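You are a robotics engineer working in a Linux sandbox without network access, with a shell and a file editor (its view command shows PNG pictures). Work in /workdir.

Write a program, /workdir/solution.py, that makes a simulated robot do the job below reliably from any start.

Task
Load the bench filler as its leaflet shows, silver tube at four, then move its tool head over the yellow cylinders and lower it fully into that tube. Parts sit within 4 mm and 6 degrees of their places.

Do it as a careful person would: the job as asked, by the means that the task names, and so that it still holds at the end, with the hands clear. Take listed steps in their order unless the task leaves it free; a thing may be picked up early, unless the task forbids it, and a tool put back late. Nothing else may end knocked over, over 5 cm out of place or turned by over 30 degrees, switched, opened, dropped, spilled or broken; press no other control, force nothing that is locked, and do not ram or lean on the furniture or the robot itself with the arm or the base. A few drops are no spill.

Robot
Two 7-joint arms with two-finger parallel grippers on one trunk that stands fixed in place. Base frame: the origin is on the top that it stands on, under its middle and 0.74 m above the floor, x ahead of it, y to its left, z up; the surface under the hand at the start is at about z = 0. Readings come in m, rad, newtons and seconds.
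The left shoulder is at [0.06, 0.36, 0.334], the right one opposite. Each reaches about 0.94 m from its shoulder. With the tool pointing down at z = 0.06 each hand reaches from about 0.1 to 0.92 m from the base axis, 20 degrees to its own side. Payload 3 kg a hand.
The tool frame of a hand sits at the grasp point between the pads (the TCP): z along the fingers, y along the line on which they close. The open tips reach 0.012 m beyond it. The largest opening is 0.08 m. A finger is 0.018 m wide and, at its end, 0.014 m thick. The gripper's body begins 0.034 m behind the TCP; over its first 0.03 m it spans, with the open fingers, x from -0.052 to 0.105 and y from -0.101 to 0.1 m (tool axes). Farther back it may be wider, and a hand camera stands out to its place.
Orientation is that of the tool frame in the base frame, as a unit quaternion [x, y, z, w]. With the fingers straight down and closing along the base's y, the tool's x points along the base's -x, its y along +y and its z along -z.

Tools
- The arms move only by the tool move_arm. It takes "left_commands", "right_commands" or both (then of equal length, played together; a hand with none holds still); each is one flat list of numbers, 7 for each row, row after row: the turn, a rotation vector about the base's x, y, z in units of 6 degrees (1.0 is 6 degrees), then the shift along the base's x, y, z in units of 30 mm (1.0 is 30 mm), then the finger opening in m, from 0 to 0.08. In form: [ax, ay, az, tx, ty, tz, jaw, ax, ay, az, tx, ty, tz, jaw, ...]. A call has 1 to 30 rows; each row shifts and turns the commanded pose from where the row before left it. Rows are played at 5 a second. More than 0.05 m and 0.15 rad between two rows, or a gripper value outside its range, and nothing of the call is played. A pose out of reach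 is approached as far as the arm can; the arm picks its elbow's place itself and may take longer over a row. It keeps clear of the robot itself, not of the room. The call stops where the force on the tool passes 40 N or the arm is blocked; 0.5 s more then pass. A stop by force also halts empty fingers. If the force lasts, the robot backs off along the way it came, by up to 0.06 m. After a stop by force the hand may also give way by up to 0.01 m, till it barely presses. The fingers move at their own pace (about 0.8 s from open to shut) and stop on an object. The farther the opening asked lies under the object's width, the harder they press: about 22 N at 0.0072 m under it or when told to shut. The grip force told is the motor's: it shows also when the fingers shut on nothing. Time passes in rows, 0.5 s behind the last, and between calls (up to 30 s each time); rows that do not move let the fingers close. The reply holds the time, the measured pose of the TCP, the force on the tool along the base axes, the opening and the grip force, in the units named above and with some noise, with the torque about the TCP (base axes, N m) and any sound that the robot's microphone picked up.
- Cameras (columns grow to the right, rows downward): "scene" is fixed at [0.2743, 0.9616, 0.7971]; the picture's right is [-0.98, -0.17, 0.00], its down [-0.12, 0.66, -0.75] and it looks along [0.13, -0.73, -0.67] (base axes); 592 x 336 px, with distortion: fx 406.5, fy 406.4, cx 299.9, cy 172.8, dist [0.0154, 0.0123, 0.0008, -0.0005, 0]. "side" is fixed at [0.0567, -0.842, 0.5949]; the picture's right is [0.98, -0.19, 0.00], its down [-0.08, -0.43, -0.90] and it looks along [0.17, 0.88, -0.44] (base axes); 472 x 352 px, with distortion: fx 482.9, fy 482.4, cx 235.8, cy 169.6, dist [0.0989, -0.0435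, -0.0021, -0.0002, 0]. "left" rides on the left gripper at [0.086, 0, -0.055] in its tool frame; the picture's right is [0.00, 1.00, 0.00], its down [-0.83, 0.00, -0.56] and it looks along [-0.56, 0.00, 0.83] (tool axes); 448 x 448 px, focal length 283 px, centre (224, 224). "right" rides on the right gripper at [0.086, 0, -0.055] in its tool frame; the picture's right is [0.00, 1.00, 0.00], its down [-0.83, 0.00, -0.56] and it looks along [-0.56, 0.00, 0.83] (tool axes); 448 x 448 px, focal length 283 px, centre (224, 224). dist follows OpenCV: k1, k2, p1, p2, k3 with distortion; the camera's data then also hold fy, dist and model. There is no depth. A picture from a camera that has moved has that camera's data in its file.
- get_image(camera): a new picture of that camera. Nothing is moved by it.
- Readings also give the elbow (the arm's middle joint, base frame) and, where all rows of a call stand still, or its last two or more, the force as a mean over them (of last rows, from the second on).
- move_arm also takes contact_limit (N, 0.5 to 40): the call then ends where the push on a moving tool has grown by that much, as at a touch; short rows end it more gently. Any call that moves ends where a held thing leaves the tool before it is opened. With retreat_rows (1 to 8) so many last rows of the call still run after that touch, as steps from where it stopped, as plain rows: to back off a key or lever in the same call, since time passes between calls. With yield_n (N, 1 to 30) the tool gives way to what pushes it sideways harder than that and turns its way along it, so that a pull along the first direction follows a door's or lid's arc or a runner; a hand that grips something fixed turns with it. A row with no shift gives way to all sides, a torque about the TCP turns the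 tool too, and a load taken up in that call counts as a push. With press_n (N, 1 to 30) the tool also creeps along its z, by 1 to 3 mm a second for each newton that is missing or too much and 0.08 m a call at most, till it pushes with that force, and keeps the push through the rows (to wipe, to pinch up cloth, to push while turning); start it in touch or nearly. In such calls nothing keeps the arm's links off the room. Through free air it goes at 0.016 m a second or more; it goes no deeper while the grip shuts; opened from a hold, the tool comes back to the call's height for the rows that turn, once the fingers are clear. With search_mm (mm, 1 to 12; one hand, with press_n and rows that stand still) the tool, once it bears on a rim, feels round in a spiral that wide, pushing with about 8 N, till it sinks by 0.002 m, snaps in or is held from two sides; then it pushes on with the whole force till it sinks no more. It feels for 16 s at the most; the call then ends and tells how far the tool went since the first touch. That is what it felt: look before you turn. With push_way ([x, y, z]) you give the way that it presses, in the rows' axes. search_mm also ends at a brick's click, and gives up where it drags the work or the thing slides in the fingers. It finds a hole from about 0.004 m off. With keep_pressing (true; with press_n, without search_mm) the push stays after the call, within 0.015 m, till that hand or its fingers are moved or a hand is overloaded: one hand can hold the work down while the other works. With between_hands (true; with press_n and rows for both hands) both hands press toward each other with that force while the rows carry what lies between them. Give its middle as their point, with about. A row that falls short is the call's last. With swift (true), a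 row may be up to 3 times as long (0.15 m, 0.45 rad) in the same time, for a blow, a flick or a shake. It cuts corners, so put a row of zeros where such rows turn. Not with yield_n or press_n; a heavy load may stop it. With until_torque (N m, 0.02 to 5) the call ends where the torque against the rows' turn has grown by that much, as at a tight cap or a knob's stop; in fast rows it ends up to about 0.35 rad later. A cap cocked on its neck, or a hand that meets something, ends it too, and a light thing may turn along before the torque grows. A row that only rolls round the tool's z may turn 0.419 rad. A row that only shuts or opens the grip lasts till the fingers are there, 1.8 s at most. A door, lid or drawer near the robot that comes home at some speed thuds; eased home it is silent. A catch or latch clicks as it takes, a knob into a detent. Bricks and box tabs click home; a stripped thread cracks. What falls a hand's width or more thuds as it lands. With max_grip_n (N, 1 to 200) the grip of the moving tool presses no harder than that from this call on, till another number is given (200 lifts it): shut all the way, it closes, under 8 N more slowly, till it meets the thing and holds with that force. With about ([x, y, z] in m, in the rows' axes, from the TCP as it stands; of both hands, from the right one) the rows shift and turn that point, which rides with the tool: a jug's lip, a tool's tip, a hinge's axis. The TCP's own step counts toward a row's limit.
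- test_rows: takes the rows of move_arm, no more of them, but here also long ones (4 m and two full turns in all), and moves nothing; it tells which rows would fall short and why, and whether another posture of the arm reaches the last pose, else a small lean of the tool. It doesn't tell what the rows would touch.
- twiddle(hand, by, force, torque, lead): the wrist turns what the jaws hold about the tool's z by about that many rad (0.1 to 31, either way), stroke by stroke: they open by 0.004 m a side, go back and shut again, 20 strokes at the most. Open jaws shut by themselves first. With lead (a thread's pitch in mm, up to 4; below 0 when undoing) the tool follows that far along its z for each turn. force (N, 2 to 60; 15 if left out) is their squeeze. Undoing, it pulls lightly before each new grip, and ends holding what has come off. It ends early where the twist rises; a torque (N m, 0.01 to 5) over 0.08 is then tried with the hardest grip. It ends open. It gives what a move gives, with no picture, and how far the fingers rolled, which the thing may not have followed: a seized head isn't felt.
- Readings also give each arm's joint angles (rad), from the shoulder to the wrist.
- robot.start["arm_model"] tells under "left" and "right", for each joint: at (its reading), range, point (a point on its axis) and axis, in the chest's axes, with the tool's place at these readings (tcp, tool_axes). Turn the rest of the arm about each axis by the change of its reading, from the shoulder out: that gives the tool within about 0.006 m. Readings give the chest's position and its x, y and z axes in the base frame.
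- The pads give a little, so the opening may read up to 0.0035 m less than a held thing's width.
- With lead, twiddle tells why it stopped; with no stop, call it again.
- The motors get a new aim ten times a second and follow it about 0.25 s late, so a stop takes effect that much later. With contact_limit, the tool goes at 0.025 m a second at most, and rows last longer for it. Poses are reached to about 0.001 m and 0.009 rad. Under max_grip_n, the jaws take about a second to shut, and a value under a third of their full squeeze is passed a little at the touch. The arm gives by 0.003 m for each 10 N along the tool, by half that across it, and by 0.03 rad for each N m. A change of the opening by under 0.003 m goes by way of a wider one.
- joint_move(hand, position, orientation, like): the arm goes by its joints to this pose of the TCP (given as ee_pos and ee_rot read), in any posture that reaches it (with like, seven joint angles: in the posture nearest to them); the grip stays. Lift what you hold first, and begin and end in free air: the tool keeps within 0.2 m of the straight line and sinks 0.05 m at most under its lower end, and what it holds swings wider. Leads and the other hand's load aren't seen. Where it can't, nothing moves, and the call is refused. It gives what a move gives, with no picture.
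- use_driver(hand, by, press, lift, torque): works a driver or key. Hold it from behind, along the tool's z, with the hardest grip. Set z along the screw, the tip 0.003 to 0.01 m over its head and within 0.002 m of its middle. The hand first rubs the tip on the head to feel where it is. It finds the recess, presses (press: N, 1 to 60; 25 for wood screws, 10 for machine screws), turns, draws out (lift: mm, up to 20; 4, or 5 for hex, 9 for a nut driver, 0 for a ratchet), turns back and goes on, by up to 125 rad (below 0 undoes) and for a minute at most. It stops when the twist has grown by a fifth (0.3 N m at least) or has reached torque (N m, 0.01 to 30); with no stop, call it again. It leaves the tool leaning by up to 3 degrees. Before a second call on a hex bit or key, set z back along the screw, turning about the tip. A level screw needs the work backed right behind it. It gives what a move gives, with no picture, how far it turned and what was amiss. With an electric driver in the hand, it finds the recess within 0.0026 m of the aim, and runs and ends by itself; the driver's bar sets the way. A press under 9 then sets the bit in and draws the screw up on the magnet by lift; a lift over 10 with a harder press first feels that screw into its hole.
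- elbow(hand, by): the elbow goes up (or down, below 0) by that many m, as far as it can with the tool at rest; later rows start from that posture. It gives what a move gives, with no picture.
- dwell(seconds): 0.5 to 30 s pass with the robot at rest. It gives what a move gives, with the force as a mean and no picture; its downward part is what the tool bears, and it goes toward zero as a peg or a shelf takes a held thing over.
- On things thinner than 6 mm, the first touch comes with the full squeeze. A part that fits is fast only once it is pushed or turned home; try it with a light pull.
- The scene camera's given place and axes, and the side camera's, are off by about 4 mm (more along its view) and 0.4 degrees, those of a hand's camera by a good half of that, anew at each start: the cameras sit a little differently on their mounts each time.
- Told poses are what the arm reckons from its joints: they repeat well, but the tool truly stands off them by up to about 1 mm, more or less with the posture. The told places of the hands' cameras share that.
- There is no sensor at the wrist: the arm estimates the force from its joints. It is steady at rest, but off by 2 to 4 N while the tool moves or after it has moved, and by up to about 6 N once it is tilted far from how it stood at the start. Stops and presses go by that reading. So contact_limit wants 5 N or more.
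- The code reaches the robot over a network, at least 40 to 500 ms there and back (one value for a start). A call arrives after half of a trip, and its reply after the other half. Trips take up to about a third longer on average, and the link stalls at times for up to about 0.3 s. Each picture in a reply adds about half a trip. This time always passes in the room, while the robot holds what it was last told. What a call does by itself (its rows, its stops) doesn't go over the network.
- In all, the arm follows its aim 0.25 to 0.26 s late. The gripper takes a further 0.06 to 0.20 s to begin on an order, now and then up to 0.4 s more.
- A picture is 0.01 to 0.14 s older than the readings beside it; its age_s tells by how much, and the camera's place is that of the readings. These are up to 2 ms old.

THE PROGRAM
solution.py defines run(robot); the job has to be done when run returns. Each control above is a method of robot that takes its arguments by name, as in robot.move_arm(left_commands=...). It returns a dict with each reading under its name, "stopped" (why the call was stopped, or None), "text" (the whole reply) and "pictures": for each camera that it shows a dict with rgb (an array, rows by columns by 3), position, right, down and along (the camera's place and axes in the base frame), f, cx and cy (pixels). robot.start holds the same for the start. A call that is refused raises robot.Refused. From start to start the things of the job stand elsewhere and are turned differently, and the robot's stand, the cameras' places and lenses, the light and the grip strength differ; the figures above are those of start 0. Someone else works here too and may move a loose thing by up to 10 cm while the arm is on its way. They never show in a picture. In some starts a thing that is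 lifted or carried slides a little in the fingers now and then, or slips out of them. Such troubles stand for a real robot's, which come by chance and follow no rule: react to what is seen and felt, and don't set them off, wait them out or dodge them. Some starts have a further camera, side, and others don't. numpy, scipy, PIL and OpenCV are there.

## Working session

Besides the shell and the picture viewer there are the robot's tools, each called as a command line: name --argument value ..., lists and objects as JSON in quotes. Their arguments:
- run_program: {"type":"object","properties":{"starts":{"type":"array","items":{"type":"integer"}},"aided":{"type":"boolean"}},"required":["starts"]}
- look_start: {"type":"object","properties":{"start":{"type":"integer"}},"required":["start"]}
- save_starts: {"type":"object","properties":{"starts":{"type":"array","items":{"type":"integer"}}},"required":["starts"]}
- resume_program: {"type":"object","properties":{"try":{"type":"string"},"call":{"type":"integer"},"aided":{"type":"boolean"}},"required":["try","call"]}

Start 0 reads:
clock: 0.0
left_ee_pos: [0.5505, 0.5887, 0.3159]
left_ee_rot: [0.001, 1.0, 0.001, 0.001]
left_contact_force: [0.0, 0.0, 0.0]
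left_torque: [0.0, 0.0, 0.0]
left_gripper_width: 0.08
left_grip_force: 0.1
left_joint angles: [-0.396, -0.002, -0.04, 2.117, 0.0, 1.026, -0.438]
left_elbow: [0.134, 0.3951, 0.65]
right_ee_pos: [0.3609, -0.3773, 0.3237]
right_ee_rot: [-0.001, 1.0, 0.0, 0.0]
right_contact_force: [0.0, 0.0, 0.0]
right_torque: [0.0, 0.0, 0.0]
right_gripper_width: 0.08
right_grip_force: 0.1
right_joint angles: [-0.113, -0.808, 0.051, 2.798, 0.04, 1.152, -0.094]
right_elbow: [-0.1101, -0.3368, 0.6122]
chest position: [0.0001, 0.0001, 0.3338]
chest axes: [[1.0, 0.0004, 0.0], [-0.0004, 1.0, 0.0], [0.0, 0.0, 1.0]]
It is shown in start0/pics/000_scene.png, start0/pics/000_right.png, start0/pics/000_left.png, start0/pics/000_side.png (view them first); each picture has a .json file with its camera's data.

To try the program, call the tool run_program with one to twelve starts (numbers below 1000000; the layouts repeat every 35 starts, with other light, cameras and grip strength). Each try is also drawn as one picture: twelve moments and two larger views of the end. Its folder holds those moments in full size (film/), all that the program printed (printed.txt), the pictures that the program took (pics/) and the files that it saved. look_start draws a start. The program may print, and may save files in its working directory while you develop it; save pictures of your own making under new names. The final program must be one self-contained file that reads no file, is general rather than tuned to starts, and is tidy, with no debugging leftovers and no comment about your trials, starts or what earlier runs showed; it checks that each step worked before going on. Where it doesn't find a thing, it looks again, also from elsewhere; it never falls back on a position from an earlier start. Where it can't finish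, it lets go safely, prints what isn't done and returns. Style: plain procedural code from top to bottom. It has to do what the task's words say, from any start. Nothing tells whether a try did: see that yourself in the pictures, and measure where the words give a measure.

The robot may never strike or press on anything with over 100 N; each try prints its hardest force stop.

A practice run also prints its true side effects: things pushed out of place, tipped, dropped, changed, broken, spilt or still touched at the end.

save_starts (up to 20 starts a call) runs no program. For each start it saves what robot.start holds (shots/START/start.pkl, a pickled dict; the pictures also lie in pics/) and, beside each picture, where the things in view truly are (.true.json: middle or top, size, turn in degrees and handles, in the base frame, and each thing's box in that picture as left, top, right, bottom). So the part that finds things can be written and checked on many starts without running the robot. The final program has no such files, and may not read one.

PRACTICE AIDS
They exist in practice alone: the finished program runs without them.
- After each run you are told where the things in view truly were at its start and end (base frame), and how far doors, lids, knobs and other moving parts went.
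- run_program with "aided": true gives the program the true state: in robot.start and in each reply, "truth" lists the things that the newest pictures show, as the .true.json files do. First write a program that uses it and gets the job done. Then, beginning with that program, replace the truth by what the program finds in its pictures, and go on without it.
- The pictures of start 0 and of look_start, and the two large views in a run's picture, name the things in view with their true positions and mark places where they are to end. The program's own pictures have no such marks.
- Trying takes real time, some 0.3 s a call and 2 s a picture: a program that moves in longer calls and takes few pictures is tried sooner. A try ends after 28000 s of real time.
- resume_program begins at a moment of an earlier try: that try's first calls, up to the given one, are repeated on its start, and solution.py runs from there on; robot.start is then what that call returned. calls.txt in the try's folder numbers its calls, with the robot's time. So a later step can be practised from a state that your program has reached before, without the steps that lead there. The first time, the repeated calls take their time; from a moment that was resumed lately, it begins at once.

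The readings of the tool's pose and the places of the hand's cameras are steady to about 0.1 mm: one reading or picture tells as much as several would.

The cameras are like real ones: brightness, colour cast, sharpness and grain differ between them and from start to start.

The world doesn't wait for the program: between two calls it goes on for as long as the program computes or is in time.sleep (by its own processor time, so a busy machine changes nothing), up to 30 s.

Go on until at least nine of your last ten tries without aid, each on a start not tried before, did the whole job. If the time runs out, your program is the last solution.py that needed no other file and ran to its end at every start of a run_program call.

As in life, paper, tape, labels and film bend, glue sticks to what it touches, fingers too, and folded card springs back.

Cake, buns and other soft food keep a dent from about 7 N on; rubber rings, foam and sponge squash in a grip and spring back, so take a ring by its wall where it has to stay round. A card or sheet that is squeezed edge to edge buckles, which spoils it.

```bash
cd /workdir; ls -laR . | head -50; cat start0/pics/*.json; nproc; python3 -c "import cv2,scipy,numpy;print(cv2.__version__,scipy.__version__,numpy.__version__)"; pip list 2>/dev/null
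```

```text
.:
total 16
drwxr-xr-x  4 agent agent 4096 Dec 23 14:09 .
drwxr-xr-x 22 root  root  4096 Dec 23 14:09 ..
drwxr-xr-x  2 agent agent 4096 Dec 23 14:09 pics
drwxr-xr-x  3 agent agent 4096 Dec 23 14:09 start0

./pics:
total 8
drwxr-xr-x 2 agent agent 4096 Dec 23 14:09 .
drwxr-xr-x 4 agent agent 4096 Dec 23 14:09 ..

./start0:
total 12
drwxr-xr-x 3 agent agent 4096 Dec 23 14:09 .
drwxr-xr-x 4 agent agent 4096 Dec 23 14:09 ..
drwxr-xr-x 2 agent agent 4096 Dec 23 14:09 pics

./start0/pics:
total 1072
drwxr-xr-x 2 agent agent   4096 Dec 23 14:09 .
drwxr-xr-x 3 agent agent   4096 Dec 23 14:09 ..
-rw-r--r-- 1 agent agent    190 Jan  1  1970 000_left.json
-rw-r--r-- 1 agent agent 237904 Jan  1  1970 000_left.png
-rw-r--r-- 1 agent agent    194 Jan  1  1970 000_right.json
-rw-r--r-- 1 agent agent 292622 Jan  1  1970 000_right.png
-rw-r--r-- 1 agent agent    277 Jan  1  1970 000_scene.json
-rw-r--r-- 1 agent agent 270761 Jan  1  1970 000_scene.png
-rw-r--r-- 1 agent agent    276 Jan  1  1970 000_side.json
-rw-r--r-- 1 agent agent 261962 Jan  1  1970 000_side.png
{"position": [0.4647, 0.5897, 0.3698], "right": [0.002, 1.0, 0.0014], "down": [0.8265, -0.0025, 0.5628], "along": [0.5628, 0.0, -0.8266], "f": 283.3, "cx": 224.0, "cy": 224.0, "age_s": 0.04}{"position": [0.2743, -0.377, 0.3776], "right": [-0.0014, 1.0, 0.0004], "down": [0.8273, 0.001, 0.5617], "along": [0.5617, 0.0011, -0.8273], "f": 283.3, "cx": 224.0, "cy": 224.0, "age_s": 0.018}{"position": [0.2743, 0.9616, 0.7971], "right": [-0.9849, -0.1733, 0.0], "down": [-0.1154, 0.6558, -0.7461], "along": [0.1293, -0.7348, -0.6659], "f": 406.5, "cx": 299.9, "cy": 172.8, "fy": 406.4, "dist": [0.0154, 0.0123, 0.0008, -0.0005, 0], "model": "radial", "age_s": 0.064}{"position": [0.0567, -0.842, 0.5949], "right": [0.9818, -0.1902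, 0.0], "down": [-0.0835, -0.431, -0.8985], "along": [0.1709, 0.8821, -0.439], "f": 482.9, "cx": 235.8, "cy": 169.6, "fy": 482.4, "dist": [0.0989, -0.0435, -0.0021, -0.0002, 0], "model": "radial", "age_s": 0.073}2
4.12.0 1.16.1 2.3.5
```

View /workdir/start0/pics/000_scene.png

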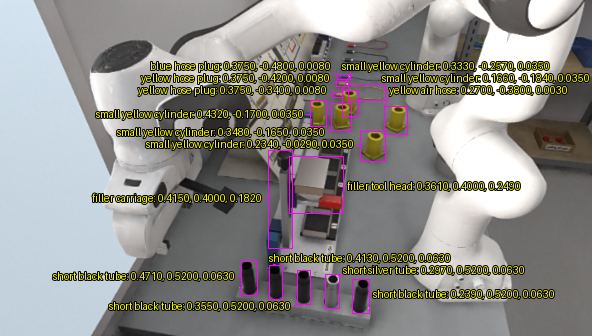

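View /workdir/start0/pics/000_right.png

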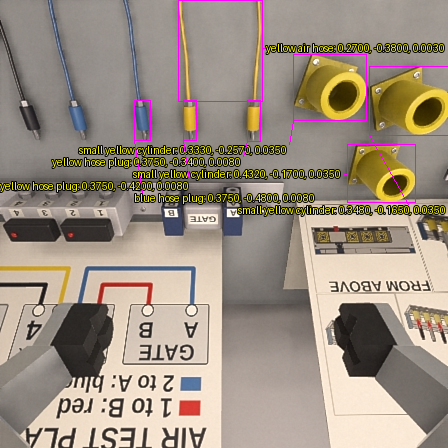

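View /workdir/start0/pics/000_left.png

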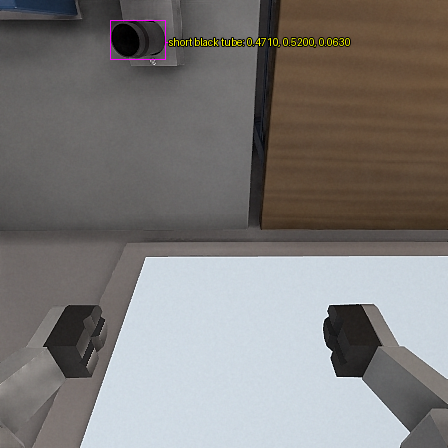

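View /workdir/start0/pics/000_side.png

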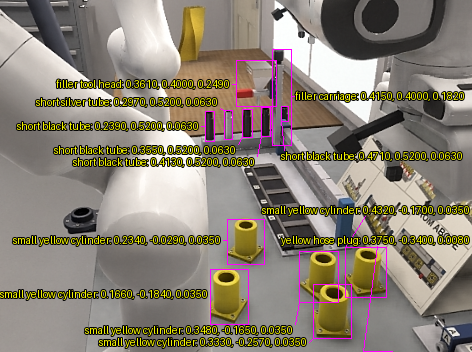

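save_starts --starts '[0,1,2,3,4,5,6,7,8,9,10,11,12,13,14,15,16,17,18,19]'

```text
shots/0: start.pkl, pics/000_scene.true.json, pics/000_right.true.json, pics/000_left.true.json, pics/000_side.true.json
shots/1: start.pkl, pics/000_scene.true.json, pics/000_right.true.json, pics/000_left.true.json, pics/000_side.true.json
shots/2: start.pkl, pics/000_scene.true.json, pics/000_right.true.json, pics/000_left.true.json, pics/000_side.true.json
shots/3: start.pkl, pics/000_scene.true.json, pics/000_right.true.json, pics/000_left.true.json, pics/000_side.true.json
shots/4: start.pkl, pics/000_scene.true.json, pics/000_right.true.json, pics/000_left.true.json, pics/000_side.true.json
shots/5: start.pkl, pics/000_scene.true.json, pics/000_right.true.json, pics/000_left.true.json, pics/000_side.true.json
shots/6: start.pkl, pics/000_scene.true.json, pics/000_right.true.json, pics/000_left.true.json, pics/000_side.true.json
shots/7: start.pkl, pics/000_scene.true.json, pics/000_right.true.json, pics/000_left.true.json, pics/000_side.true.json
shots/8: start.pkl, pics/000_scene.true.json, pics/000_right.true.json, pics/000_left.true.json, pics/000_side.true.json
shots/9: start.pkl, pics/000_scene.true.json, pics/000_right.true.json, pics/000_left.true.json, pics/000_side.true.json
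shots/10: start.pkl, pics/000_scene.true.json, pics/000_right.true.json, pics/000_left.true.json, pics/000_side.true.json
shots/11: start.pkl, pics/000_scene.true.json, pics/000_right.true.json, pics/000_left.true.json, pics/000_side.true.json
shots/12: start.pkl, pics/000_scene.true.json, pics/000_right.true.json, pics/000_left.true.json, pics/000_side.true.json
shots/13: start.pkl, pics/000_scene.true.json, pics/000_right.true.json, pics/000_left.true.json, pics/000_side.true.json
shots/14: start.pkl, pics/000_scene.true.json, pics/000_right.true.json, pics/000_left.true.json, pics/000_side.true.json
shots/15: start.pkl, pics/000_scene.true.json, pics/000_right.true.json, pics/000_left.true.json, pics/000_side.true.json
shots/16: start.pkl, pics/000_scene.true.json, pics/000_right.true.json, pics/000_left.true.json, pics/000_side.true.json
shots/17: start.pkl, pics/000_scene.true.json, pics/000_right.true.json, pics/000_left.true.json, pics/000_side.true.json
shots/18: start.pkl, pics/000_scene.true.json, pics/000_right.true.json, pics/000_left.true.json, pics/000_side.true.json
shots/19: start.pkl, pics/000_scene.true.json, pics/000_right.true.json, pics/000_left.true.json, pics/000_side.true.json
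```

```bash
cd /workdir; ls shots shots/0 shots/0/pics pics | head -80; cat shots/0/pics/*scene*.true.json
```

```text
pics:

shots:
0
1
10
11
12
13
14
15
16
17
18
19
2
3
4
5
6
7
8
9

shots/0:
pics
start.pkl

shots/0/pics:
000_left.json
000_left.png
000_left.true.json
000_right.json
000_right.png
000_right.true.json
000_scene.json
000_scene.png
000_scene.true.json
000_side.json
000_side.png
000_side.true.json
{"time_s": 0.0, "things": [{"name": "small yellow cylinder", "centre": [0.234, -0.029, 0.035], "size": [0.056, 0.056, 0.07], "yaw": -133.0, "tilt": 0, "foot_top_z": [0.0, 0.07], "box": [360, 131, 385, 161]}, {"name": "short black tube", "centre": [0.239, 0.52, 0.063], "size": [0.026, 0.026, 0.115], "yaw": -90.0, "tilt": 0, "foot_top_z": [0.005, 0.12], "box": [352, 279, 369, 313]}, {"name": "small yellow cylinder", "centre": [0.166, -0.184, 0.035], "size": [0.056, 0.056, 0.07], "yaw": -36.0, "tilt": 0, "foot_top_z": [0.0, 0.07], "box": [384, 106, 407, 134]}, {"name": "short black tube", "centre": [0.471, 0.52, 0.063], "size": [0.026, 0.026, 0.115], "yaw": -90.0, "tilt": 0, "foot_top_z": [0.005, 0.12], "box": [241, 261, 257, 295]}, {"name": "small yellow cylinder", "centre": [0.348, -0.165, 0.035], "size": [0.056, 0.056, 0.07], "yaw": -67.0, "tilt": 0, "foot_top_z": [0.0, 0.07], "box": [331, 103, 351, 130]}, {"name": "short black tube", "centre": [0.355, 0.52, 0.063], "size": [0.026, 0.026, 0.115], "yaw": -90.0, "tilt": 0, "foot_top_z": [0.005, 0.12], "box": [297, 270, 310, 304]}, {"name": "small yellow cylinder", "centre": [0.333, -0.257, 0.035], "size": [0.056, 0.056, 0.07], "yaw": 77.0, "tilt": 0, "foot_top_z": [0.0, 0.07], "box": [342, 90, 358, 116]}, {"name": "short silver tube", "centre": [0.297, 0.52, 0.063], "size": [0.026, 0.026, 0.115], "yaw": -90.0, "tilt":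 0, "foot_top_z": [0.005, 0.12], "box": [325, 274, 339, 308]}, {"name": "small yellow cylinder", "centre": [0.432, -0.17, 0.035], "size": [0.056, 0.056, 0.07], "yaw": -88.0, "tilt": 0, "foot_top_z": [0.0, 0.07], "box": [310, 100, 326, 126]}, {"name": "short black tube", "centre": [0.413, 0.52, 0.063], "size": [0.026, 0.026, 0.115], "yaw": -90.0, "tilt": 0, "foot_top_z": [0.005, 0.12], "box": [269, 265, 282, 299]}, {"name": "filler carriage", "centre": [0.415, 0.4, 0.182], "handles": [[0.414, 0.4, 0.308]], "moves": "slides", "axis": [0.0, -1.0, 0.0], "now": 0.0, "shut_open": [0.0, 0.407], "box": [268, 150, 292, 248]}, {"name": "filler tool head", "centre": [0.361, 0.4, 0.249], "handles": [[0.314, 0.4, 0.209]], "moves": "slides", "axis": [0.0, 0.0, -1.0], "now": 0.0, "shut_open": [0.0, 0.04], "box": [289, 156, 343, 213]}, {"name": "yellow hose plug", "centre": [0.375, -0.34, 0.008], "size": [0.015, 0.015, 0.042], "yaw": -90.0, "tilt": 90, "foot_top_z": [0.0, 0.015], "box": [333, 92, 342, 97]}, {"name": "yellow hose plug", "centre": [0.375, -0.42, 0.008], "size": [0.015, 0.015, 0.042], "yaw": -90.0, "tilt": 90, "foot_top_z": [0.0, 0.015], "box": [336, 81, 348, 86]}, {"name": "blue hose plug", "centre": [0.375, -0.48, 0.008], "size": [0.015, 0.015, 0.042], "yaw": -90.0, "tilt": 90, "foot_top_z": [0.0, 0.015], "box": [337, 74, 350, 79]}, {"name": "yellow air hose", "centre": [0.27, -0.38, 0.003], "corners": [[0.216, -0.354, 0.002], [0.217, -0.412, 0.002], [0.35, -0.42, 0.007], [0.35, -0.34, 0.007]], "top_z": 0.007, "box": [348, 84, 385, 100]}]}
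```

```bash
cd /workdir; mkdir -p v; cat > mont.py <<'E'
import sys,cv2,numpy as np
def mont(out,files,cols=2,s=1.0):
    ims=[cv2.imread(f) if isinstance(f,str) else f for f in files]
    ims=[cv2.resize(i,None,fx=s,fy=s,interpolation=cv2.INTER_CUBIC) for i in ims]
    H=max(i.shape[0] for i in ims);W=max(i.shape[1] for i in ims)
    rows=(len(ims)+cols-1)//cols
    M=np.zeros((rows*H,cols*W,3),np.uint8)
    for k,i in enumerate(ims):
        M[k//cols*H:k//cols*H+i.shape[0],k%cols*W:k%cols*W+i.shape[1]]=i
    cv2.imwrite(out,M)
if __name__=='__main__':
    mont(sys.argv[1],sys.argv[4:],int(sys.argv[2]),float(sys.argv[3]))
E
python3 mont.py v/a.png 1 3 shots/0/pics/000_scene.png
python3 mont.py v/b.png 1 3 shots/0/pics/000_side.png
python3 mont.py v/c.png 3 1 shots/{1,2,3,4,5,6,7,8,9,10,11,12}/pics/000_scene.png
python3 mont.py v/d.png 4 1 shots/{1,2,3,4,5,6,7,8,9,10,11,12}/pics/000_side.png
python3 -c "
import pickle
d=pickle.load(open('shots/0/start.pkl','rb'))
for k,v in d.items():
    if k!='pictures': print(k,v)
print({k:{a:b for a,b in v.items() if a!='rgb'} for k,v in d['pictures'].items()})
"
```

```text
stopped None
text clock: 0.0
left_ee_pos: [0.5505, 0.5887, 0.3159]
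left_ee_rot: [0.001, 1.0, 0.001, 0.001]
left_contact_force: [0.0, 0.0, 0.0]
left_torque: [0.0, 0.0, 0.0]
left_gripper_width: 0.08
left_grip_force: 0.1
left_joint angles: [-0.396, -0.002, -0.04, 2.117, 0.0, 1.026, -0.438]
left_elbow: [0.134, 0.3951, 0.65]
right_ee_pos: [0.3609, -0.3773, 0.3237]
right_ee_rot: [-0.001, 1.0, 0.0, 0.0]
right_contact_force: [0.0, 0.0, 0.0]
right_torque: [0.0, 0.0, 0.0]
right_gripper_width: 0.08
right_grip_force: 0.1
right_joint angles: [-0.113, -0.808, 0.051, 2.798, 0.04, 1.152, -0.094]
right_elbow: [-0.1101, -0.3368, 0.6122]
chest position: [0.0001, 0.0001, 0.3338]
chest axes: [[1.0, 0.0004, 0.0], [-0.0004, 1.0, 0.0], [0.0, 0.0, 1.0]]
clock 0.0
left_ee_pos [0.5505, 0.5887, 0.3159]
left_ee_rot [0.001, 1.0, 0.001, 0.001]
left_contact_force [0.0, 0.0, 0.0]
left_torque [0.0, 0.0, 0.0]
left_gripper_width 0.08
left_grip_force 0.1
left_joint angles [-0.396, -0.002, -0.04, 2.117, 0.0, 1.026, -0.438]
left_elbow [0.134, 0.3951, 0.65]
right_ee_pos [0.3609, -0.3773, 0.3237]
right_ee_rot [-0.001, 1.0, 0.0, 0.0]
right_contact_force [0.0, 0.0, 0.0]
right_torque [0.0, 0.0, 0.0]
right_gripper_width 0.08
right_grip_force 0.1
right_joint angles [-0.113, -0.808, 0.051, 2.798, 0.04, 1.152, -0.094]
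right_elbow [-0.1101, -0.3368, 0.6122]
chest position [0.0001, 0.0001, 0.3338]
chest axes [[1.0, 0.0004, 0.0], [-0.0004, 1.0, 0.0], [0.0, 0.0, 1.0]]
arm_model {'left': {'at': [-0.39567, -0.00244, -0.03997, 2.11639, -0.00017, 1.02573, -0.43843], 'range': [[-2.86234, 2.86234], [-1.72788, 1.72788], [-2.86234, 2.86234], [0.10472, 3.03687], [-2.86234, 2.86234], [-0.57596, 3.12414], [-3.64774, 2.07694]], 'point': [[0.06, 0.36, 0.0], [0.06, 0.36, 0.0], [0.0593, 0.3597, 0.316], [0.1341, 0.3945, 0.3162], [0.4708, 0.5512, 0.1884], [0.4708, 0.5512, 0.1884], [0.5508, 0.5884, 0.0816]], 'axis': [[0.0, 0.0, -1.0], [-0.3854, 0.9227, 0.0], [0.0023, 0.001, -1.0], [-0.4219, 0.9066, -0.0001], [-0.7762, -0.3612, 0.5168], [-0.4218, 0.9067, 0.0001], [-0.0017, -0.0009, 1.0]], 'slides': [False, False, False, False, False, False, False], 'tcp': [0.5509, 0.5885, -0.0184], 'tool_axes': [[-1.0, 0.0029, -0.0017], [0.0029, 1.0, 0.0009], [0.0017, 0.0009, -1.0]]}, 'right': {'at': [-0.11257, -0.80756, 0.05096, 2.79759, 0.04032, 1.15104, -0.09425], 'range': [[-2.86234, 2.86234], [-1.72788, 1.72788], [-2.86234, 2.86234], [0.10472, 3.03687], [-2.86234, 2.86234], [-0.57596, 3.12414], [-3.64774, 2.07694]], 'point': [[0.06, -0.36, 0.0], [0.06, -0.36, 0.0], [-0.1669, -0.3343, 0.2185], [-0.1098, -0.3366, 0.278], [0.2731, -0.3692, 0.1969], [0.2731, -0.3692, 0.1969], [0.3607, -0.3775, 0.0899]], 'axis': [[0.0, 0.0, 1.0], [0.1124, 0.9937, 0.0], [-0.718, 0.0812, 0.6913], [0.0772, 0.9963, -0.0369], [0.9092, -0.0855, -0.4074], [0.0936, 0.9956, 0.0], [0.0001, 0.0, -1.0]], 'slides': [False, False, False, False, False, False, False], 'tcp': [0.3607, -0.3775, -0.0101], 'tool_axes': [[-1.0, -0.0006, -0.0001], [-0.0006, 1.0, 0.0], [0.0001, 0.0, -1.0]]}}
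{'scene': {'position': array([0.2743, 0.9616, 0.7971]), 'right': array([-0.9849, -0.1733,  0.    ]), 'down': array([-0.1154,  0.6558, -0.7461]), 'along': array([ 0.1293, -0.7348, -0.6659]), 'f': 406.5, 'cx': 299.9, 'cy': 172.8, 'fy': 406.4, 'dist': array([ 0.0154,  0.0123,  0.0008, -0.0005,  0.    ]), 'model': 'radial', 'age_s': 0.064}, 'right': {'position': array([ 0.2743, -0.377 ,  0.3776]), 'right': array([-1.4e-03,  1.0e+00,  4.0e-04]), 'down': array([0.8273, 0.001 , 0.5617]), 'along': array([ 0.5617,  0.0011, -0.8273]), 'f': 283.3, 'cx': 224.0, 'cy': 224.0, 'age_s': 0.018}, 'left': {'position': array([0.4647, 0.5897, 0.3698]), 'right': array([0.002 , 1.    , 0.0014]), 'down': array([ 0.8265, -0.0025,  0.5628]), 'along': array([ 0.5628,  0.    , -0.8266]), 'f': 283.3, 'cx': 224.0, 'cy': 224.0, 'age_s': 0.04}, 'side': {'position': array([ 0.0567, -0.842 ,  0.5949]), 'right': array([ 0.9818, -0.1902,  0.    ]), 'down': array([-0.0835, -0.431 , -0.8985]), 'along': array([ 0.1709,  0.8821, -0.439 ]), 'f': 482.9, 'cx': 235.8, 'cy': 169.6, 'fy': 482.4, 'dist': array([ 0.0989, -0.0435, -0.0021, -0.0002,  0.    ]), 'model': 'radial', 'age_s': 0.073}}
```

View /workdir/v/a.png

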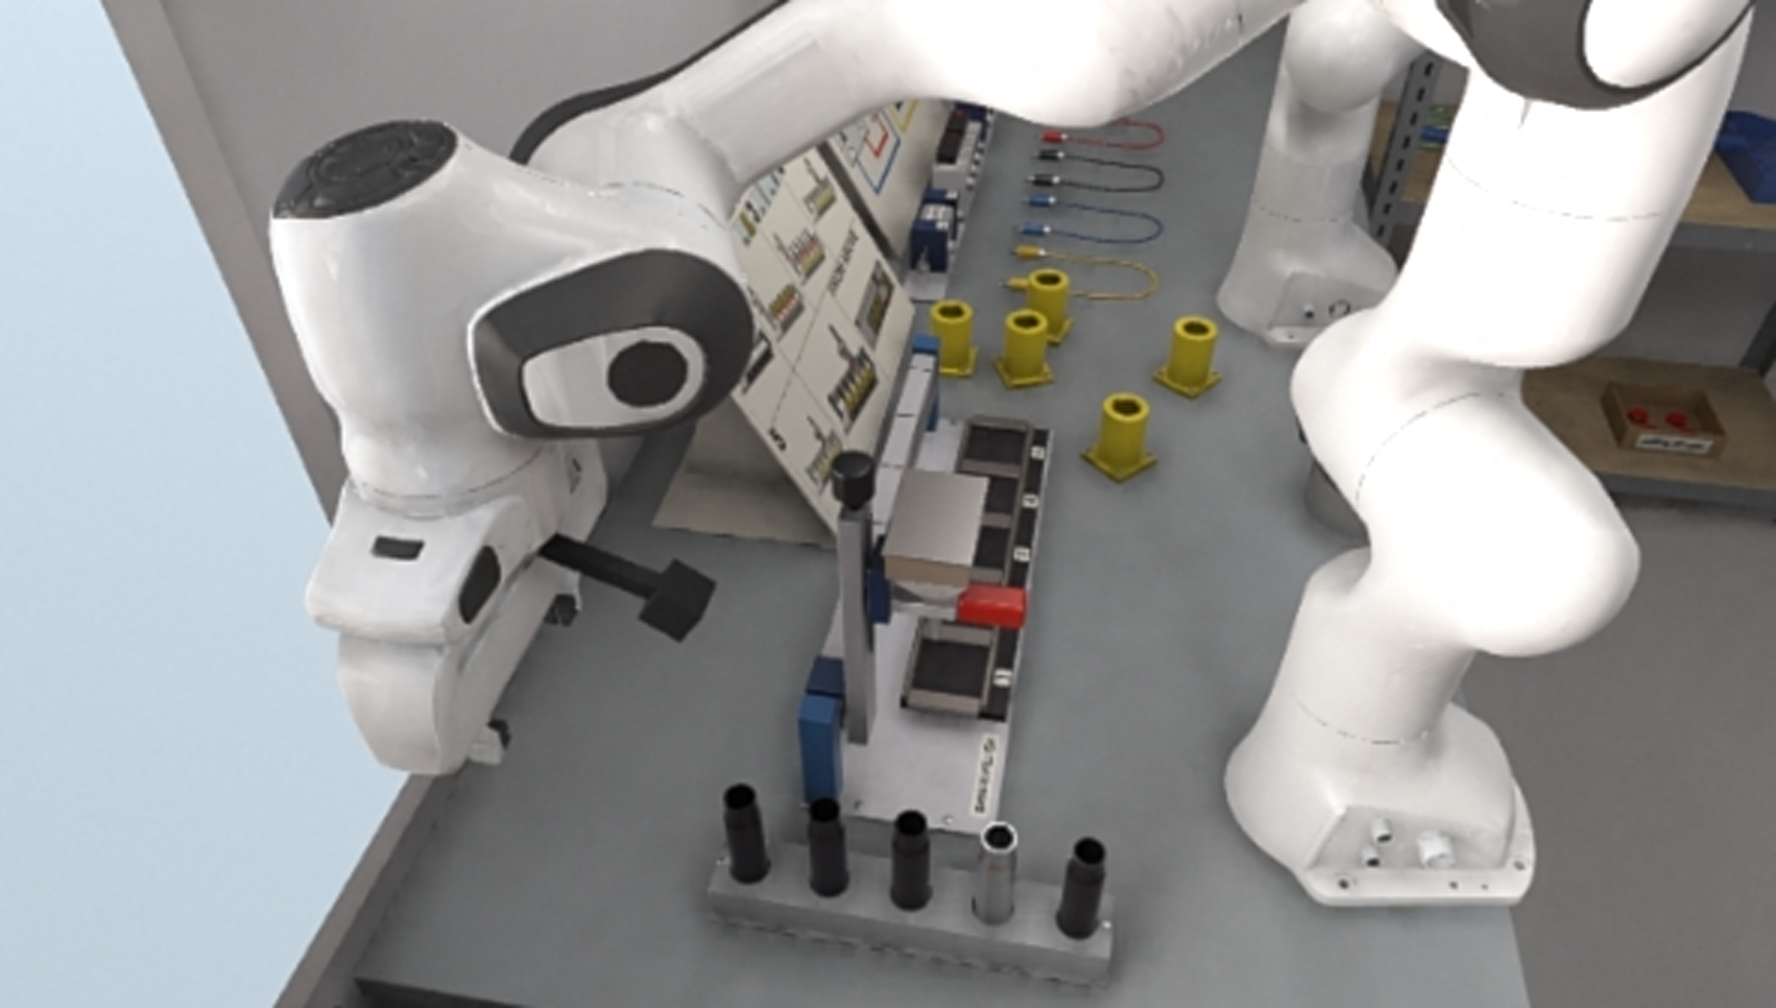

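View /workdir/v/b.png

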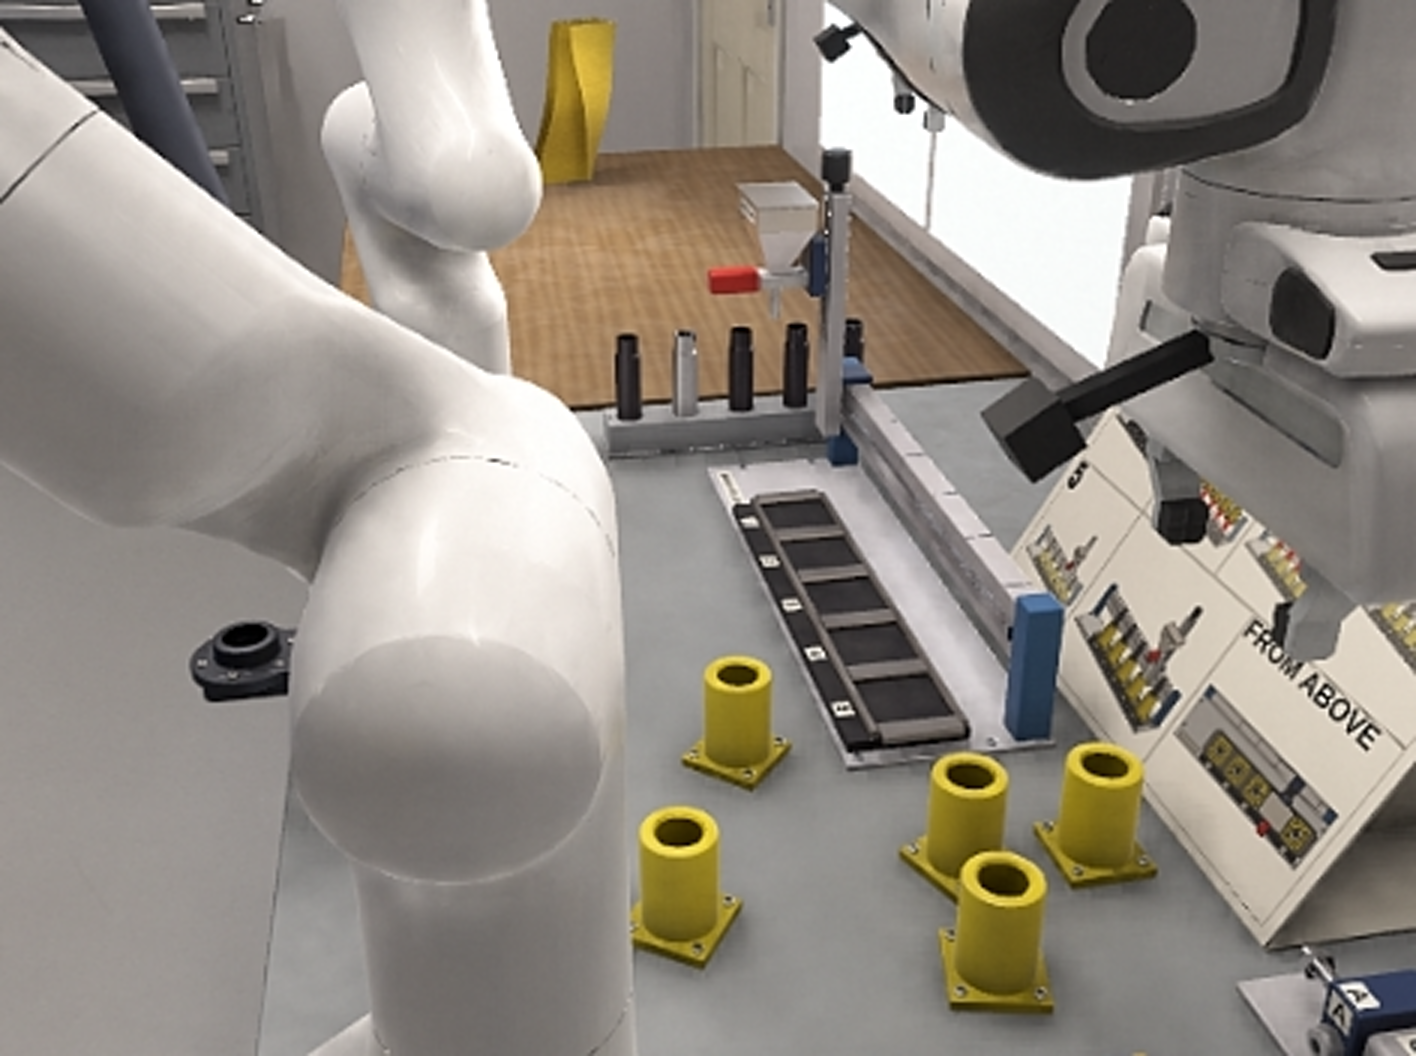

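View /workdir/v/c.png

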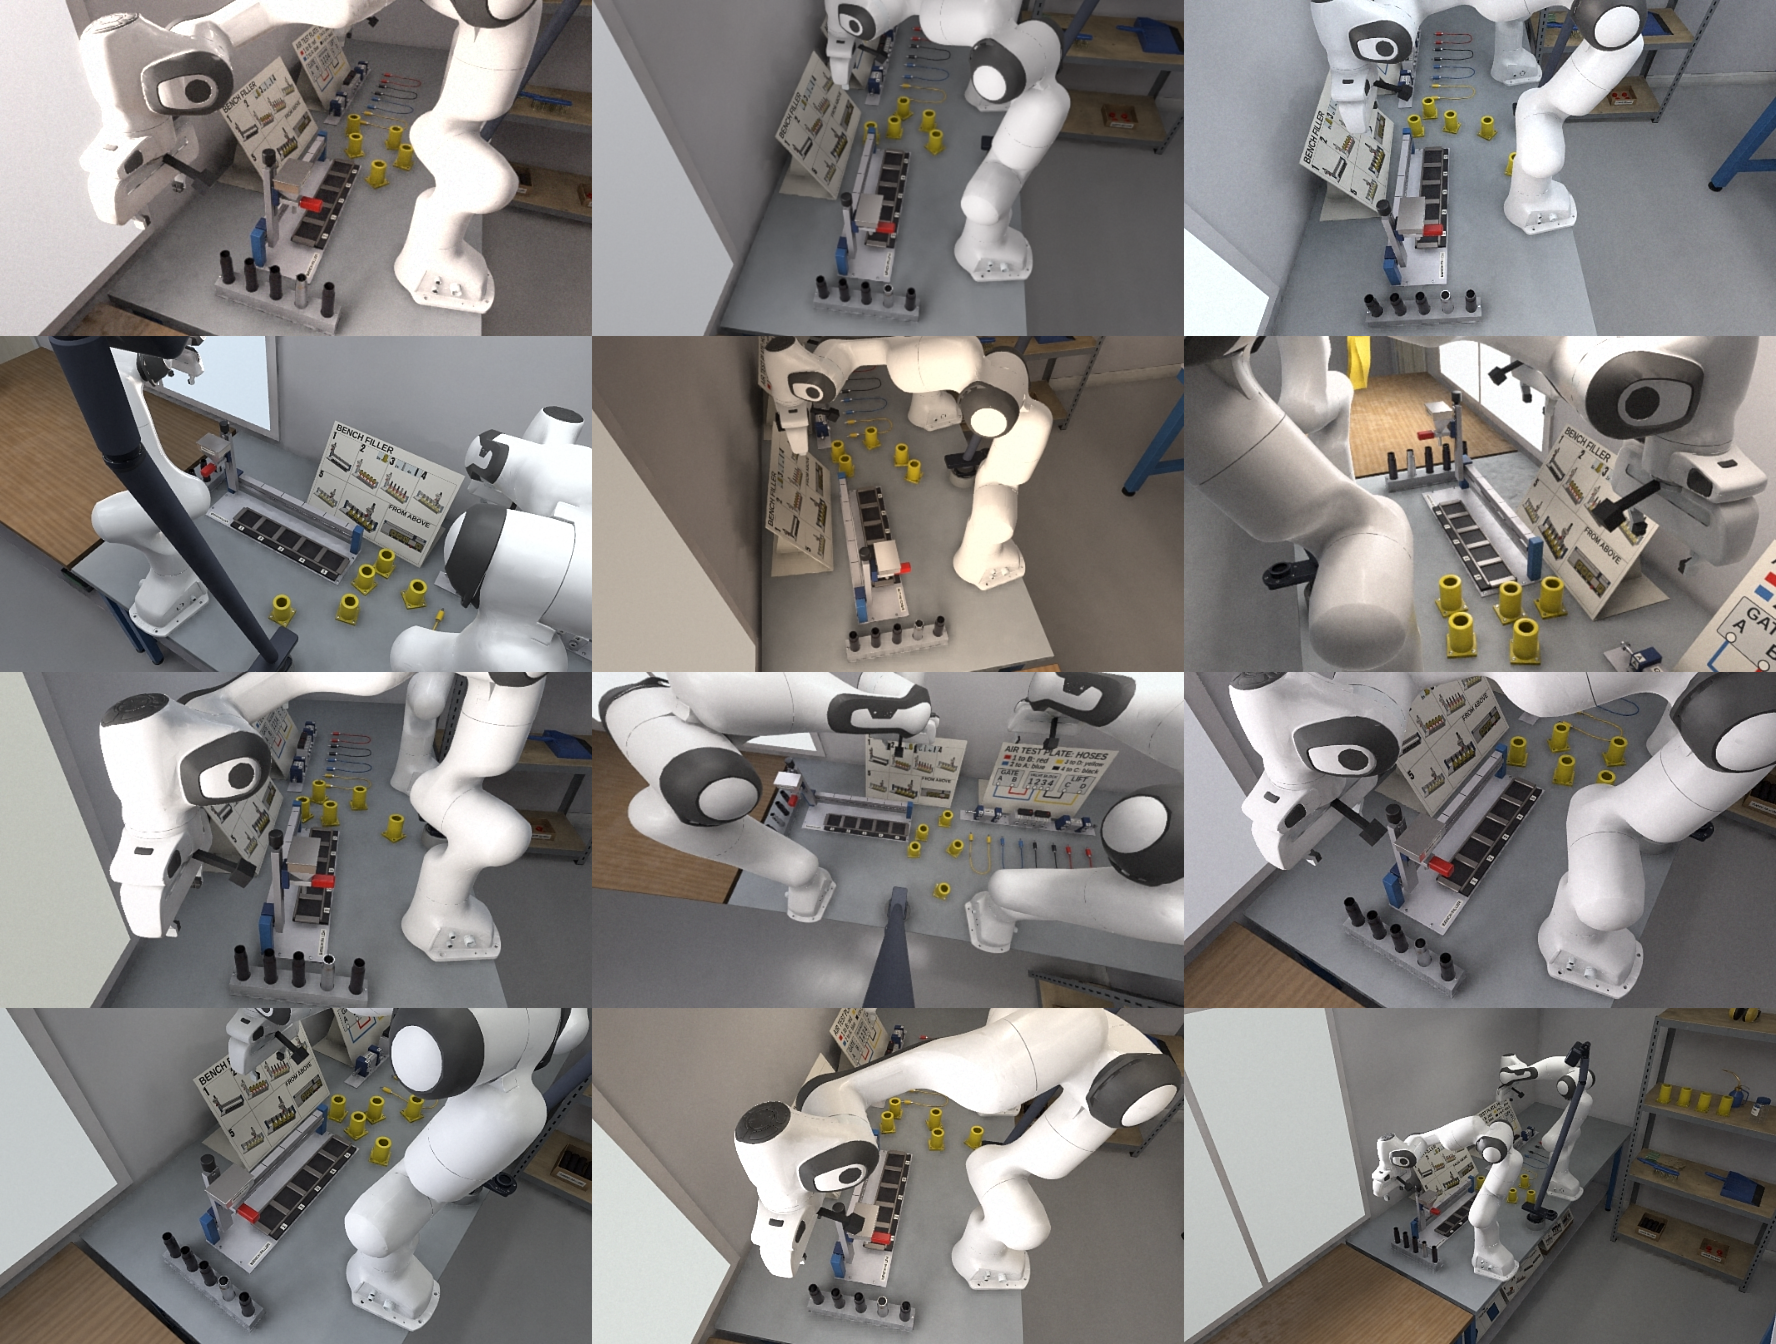

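View /workdir/v/d.png

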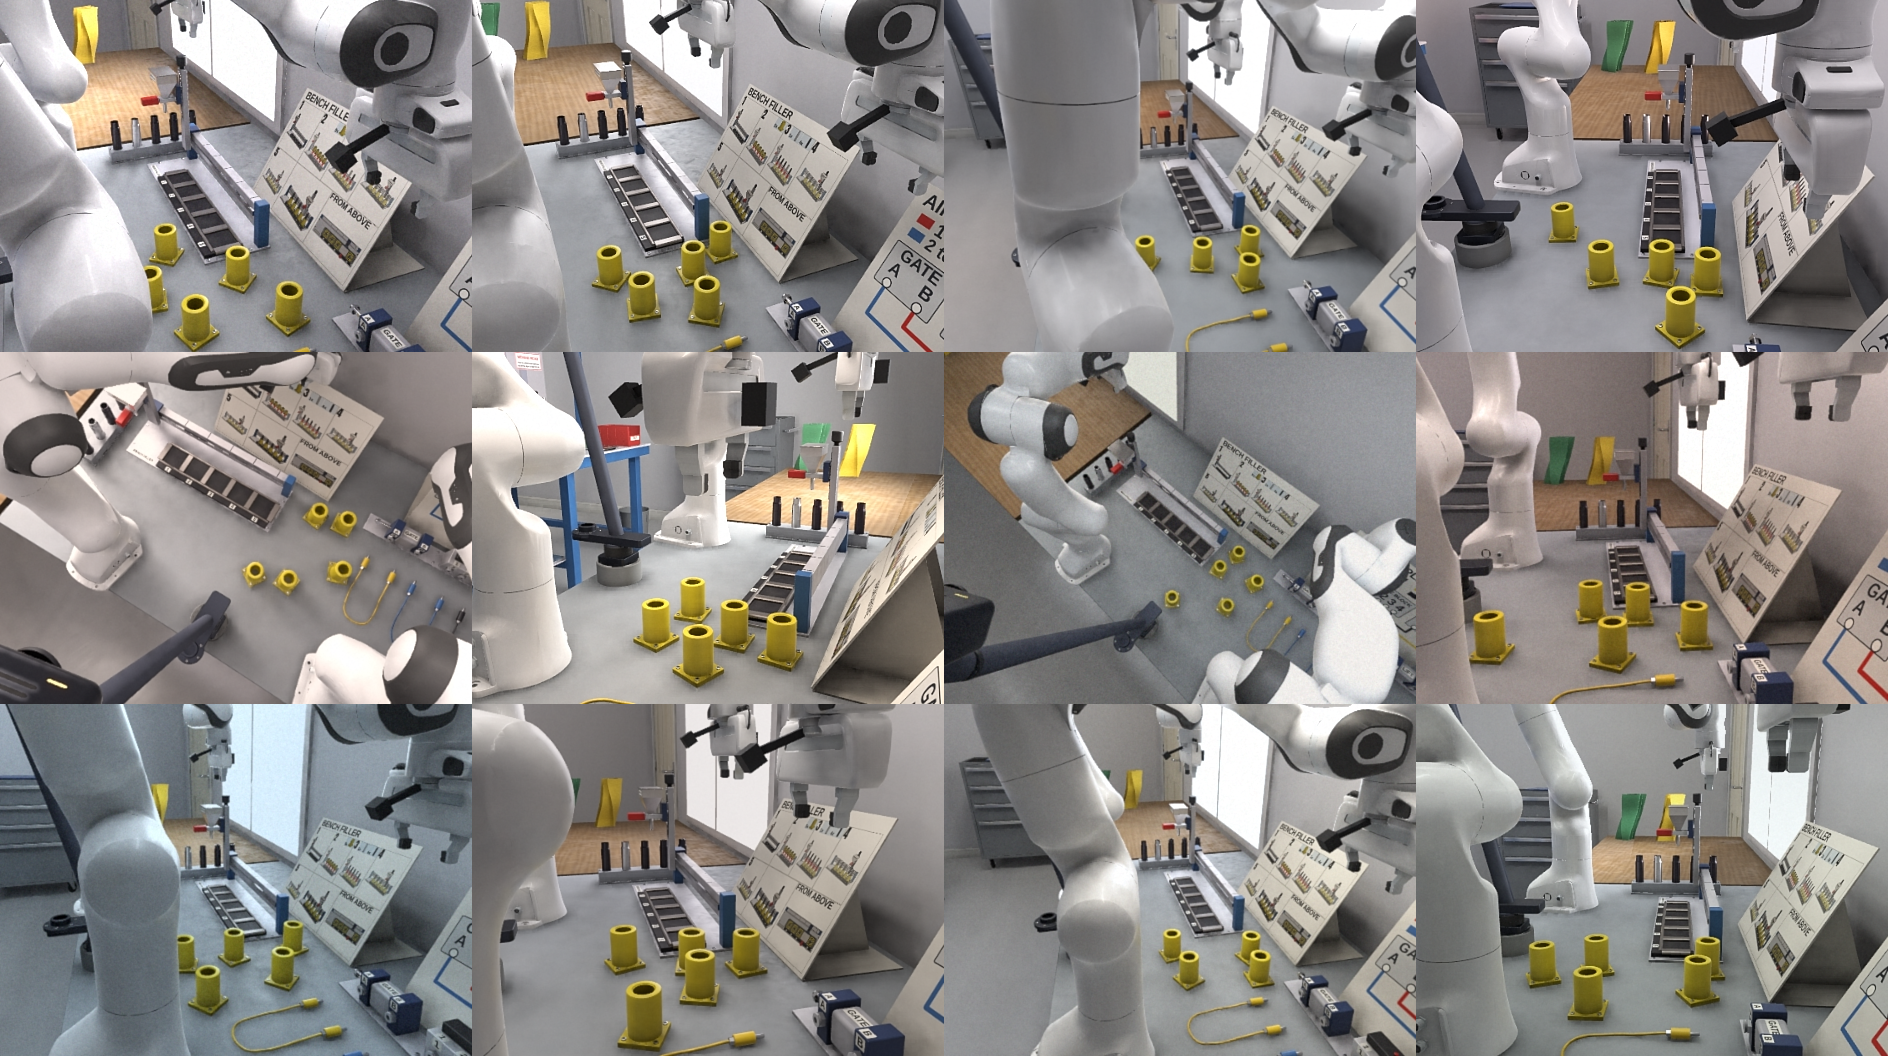

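```bash
cd /workdir; cat > tab.py <<'E'
import json,glob,pickle,sys
for s in map(int,sys.argv[1:]):
    T={}
    for f in glob.glob(f'shots/{s}/pics/*.true.json'):
        for t in json.load(open(f))['things']:
            T[(t['name'],tuple(t['centre']))]=t
    d=pickle.load(open(f'shots/{s}/start.pkl','rb'))
    print(s,'L',d['left_ee_pos'],'R',d['right_ee_pos'],'chest',d['chest position'],list(d['pictures']), d['pictures']['left']['f'], d['pictures']['left']['rgb'].shape, d['arm_model']['left']['point'][0], 'dist' in d['pictures']['left'])
    print('   Y',[(t['centre'][:2],t['yaw']) for t in T.values() if 'yellow cyl' in t['name']])
    print('   T',sorted([(t['centre'][:2],t['name'].split()[1][0]) for t in T.values() if 'tube' in t['name']]), [(t['centre'],t['axis'],t['now']) for t in T.values() if 'filler' in t['name']])
E
python3 tab.py $(seq 0 19); cat shots/*/pics/*.true.json | grep -o '"name": "[^"]*"' | sort | uniq -c
```

```text
0 L [0.5505, 0.5887, 0.3159] R [0.3609, -0.3773, 0.3237] chest [0.0001, 0.0001, 0.3338] ['scene', 'right', 'left', 'side'] 283.3 (448, 448, 3) [0.06, 0.36, 0.0] False
   Y [([0.234, -0.029], -133.0), ([0.166, -0.184], -36.0), ([0.348, -0.165], -67.0), ([0.333, -0.257], 77.0), ([0.432, -0.17], -88.0)]
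   T [([0.239, 0.52], 'b'), ([0.297, 0.52], 's'), ([0.355, 0.52], 'b'), ([0.413, 0.52], 'b'), ([0.471, 0.52], 'b')] [([0.415, 0.4, 0.182], [0.0, -1.0, 0.0], 0.0), ([0.361, 0.4, 0.249], [0.0, 0.0, -1.0], 0.0)]
1 L [0.5033, 0.6703, 0.3376] R [0.4703, -0.3302, 0.3074] chest [0.0, -0.0, 0.3338] ['scene', 'right', 'left', 'side'] 283.3 (448, 448, 3) [0.06, 0.36, 0.0] False
   Y [([0.178, -0.073], 80.0), ([0.229, -0.179], 109.0), ([0.241, 0.051], -131.0), ([0.388, -0.211], -164.0), ([0.348, -0.08], 39.0)]
   T [([0.239, 0.57], 'b'), ([0.297, 0.57], 's'), ([0.355, 0.57], 'b'), ([0.413, 0.57], 'b'), ([0.471, 0.57], 'b')] [([0.361, 0.45, 0.249], [0.0, 0.0, -1.0], 0.0), ([0.415, 0.45, 0.182], [0.0, -1.0, 0.0], 0.0)]
2 L [0.479, 0.0789, 0.3902] R [0.5691, -0.3616, 0.3234] chest [-0.0002, 0.0, 0.334] ['scene', 'right', 'left', 'side'] 283.3 (448, 448, 3) [0.06, 0.36, 0.0] False
   Y [([0.224, -0.049], -133.0), ([0.257, -0.149], -101.0), ([0.376, -0.099], -92.0), ([0.358, -0.207], 54.0), ([0.455, -0.057], 93.0)]
     68 "name": "blue hose plug"
     64 "name": "filler carriage"
     56 "name": "filler leaflet"
     68 "name": "filler tool head"
     56 "name": "hose chart"
    320 "name": "short black tube"
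     80 "name": "short silver tube"
    400 "name": "small yellow cylinder"
     12 "name": "yellow air hose"
    136 "name": "yellow hose plug"Traceback (most recent call last):
  File "/workdir/tab.py", line 10, in <module>
    print('   T',sorted([(t['centre'][:2],t['name'].split()[1][0]) for t in T.values() if 'tube' in t['name']]), [(t['centre'],t['axis'],t['now']) for t in T.values() if 'filler' in t['name']])
                                                                                                                               ~^^^^^^^^
KeyError: 'axis'
```

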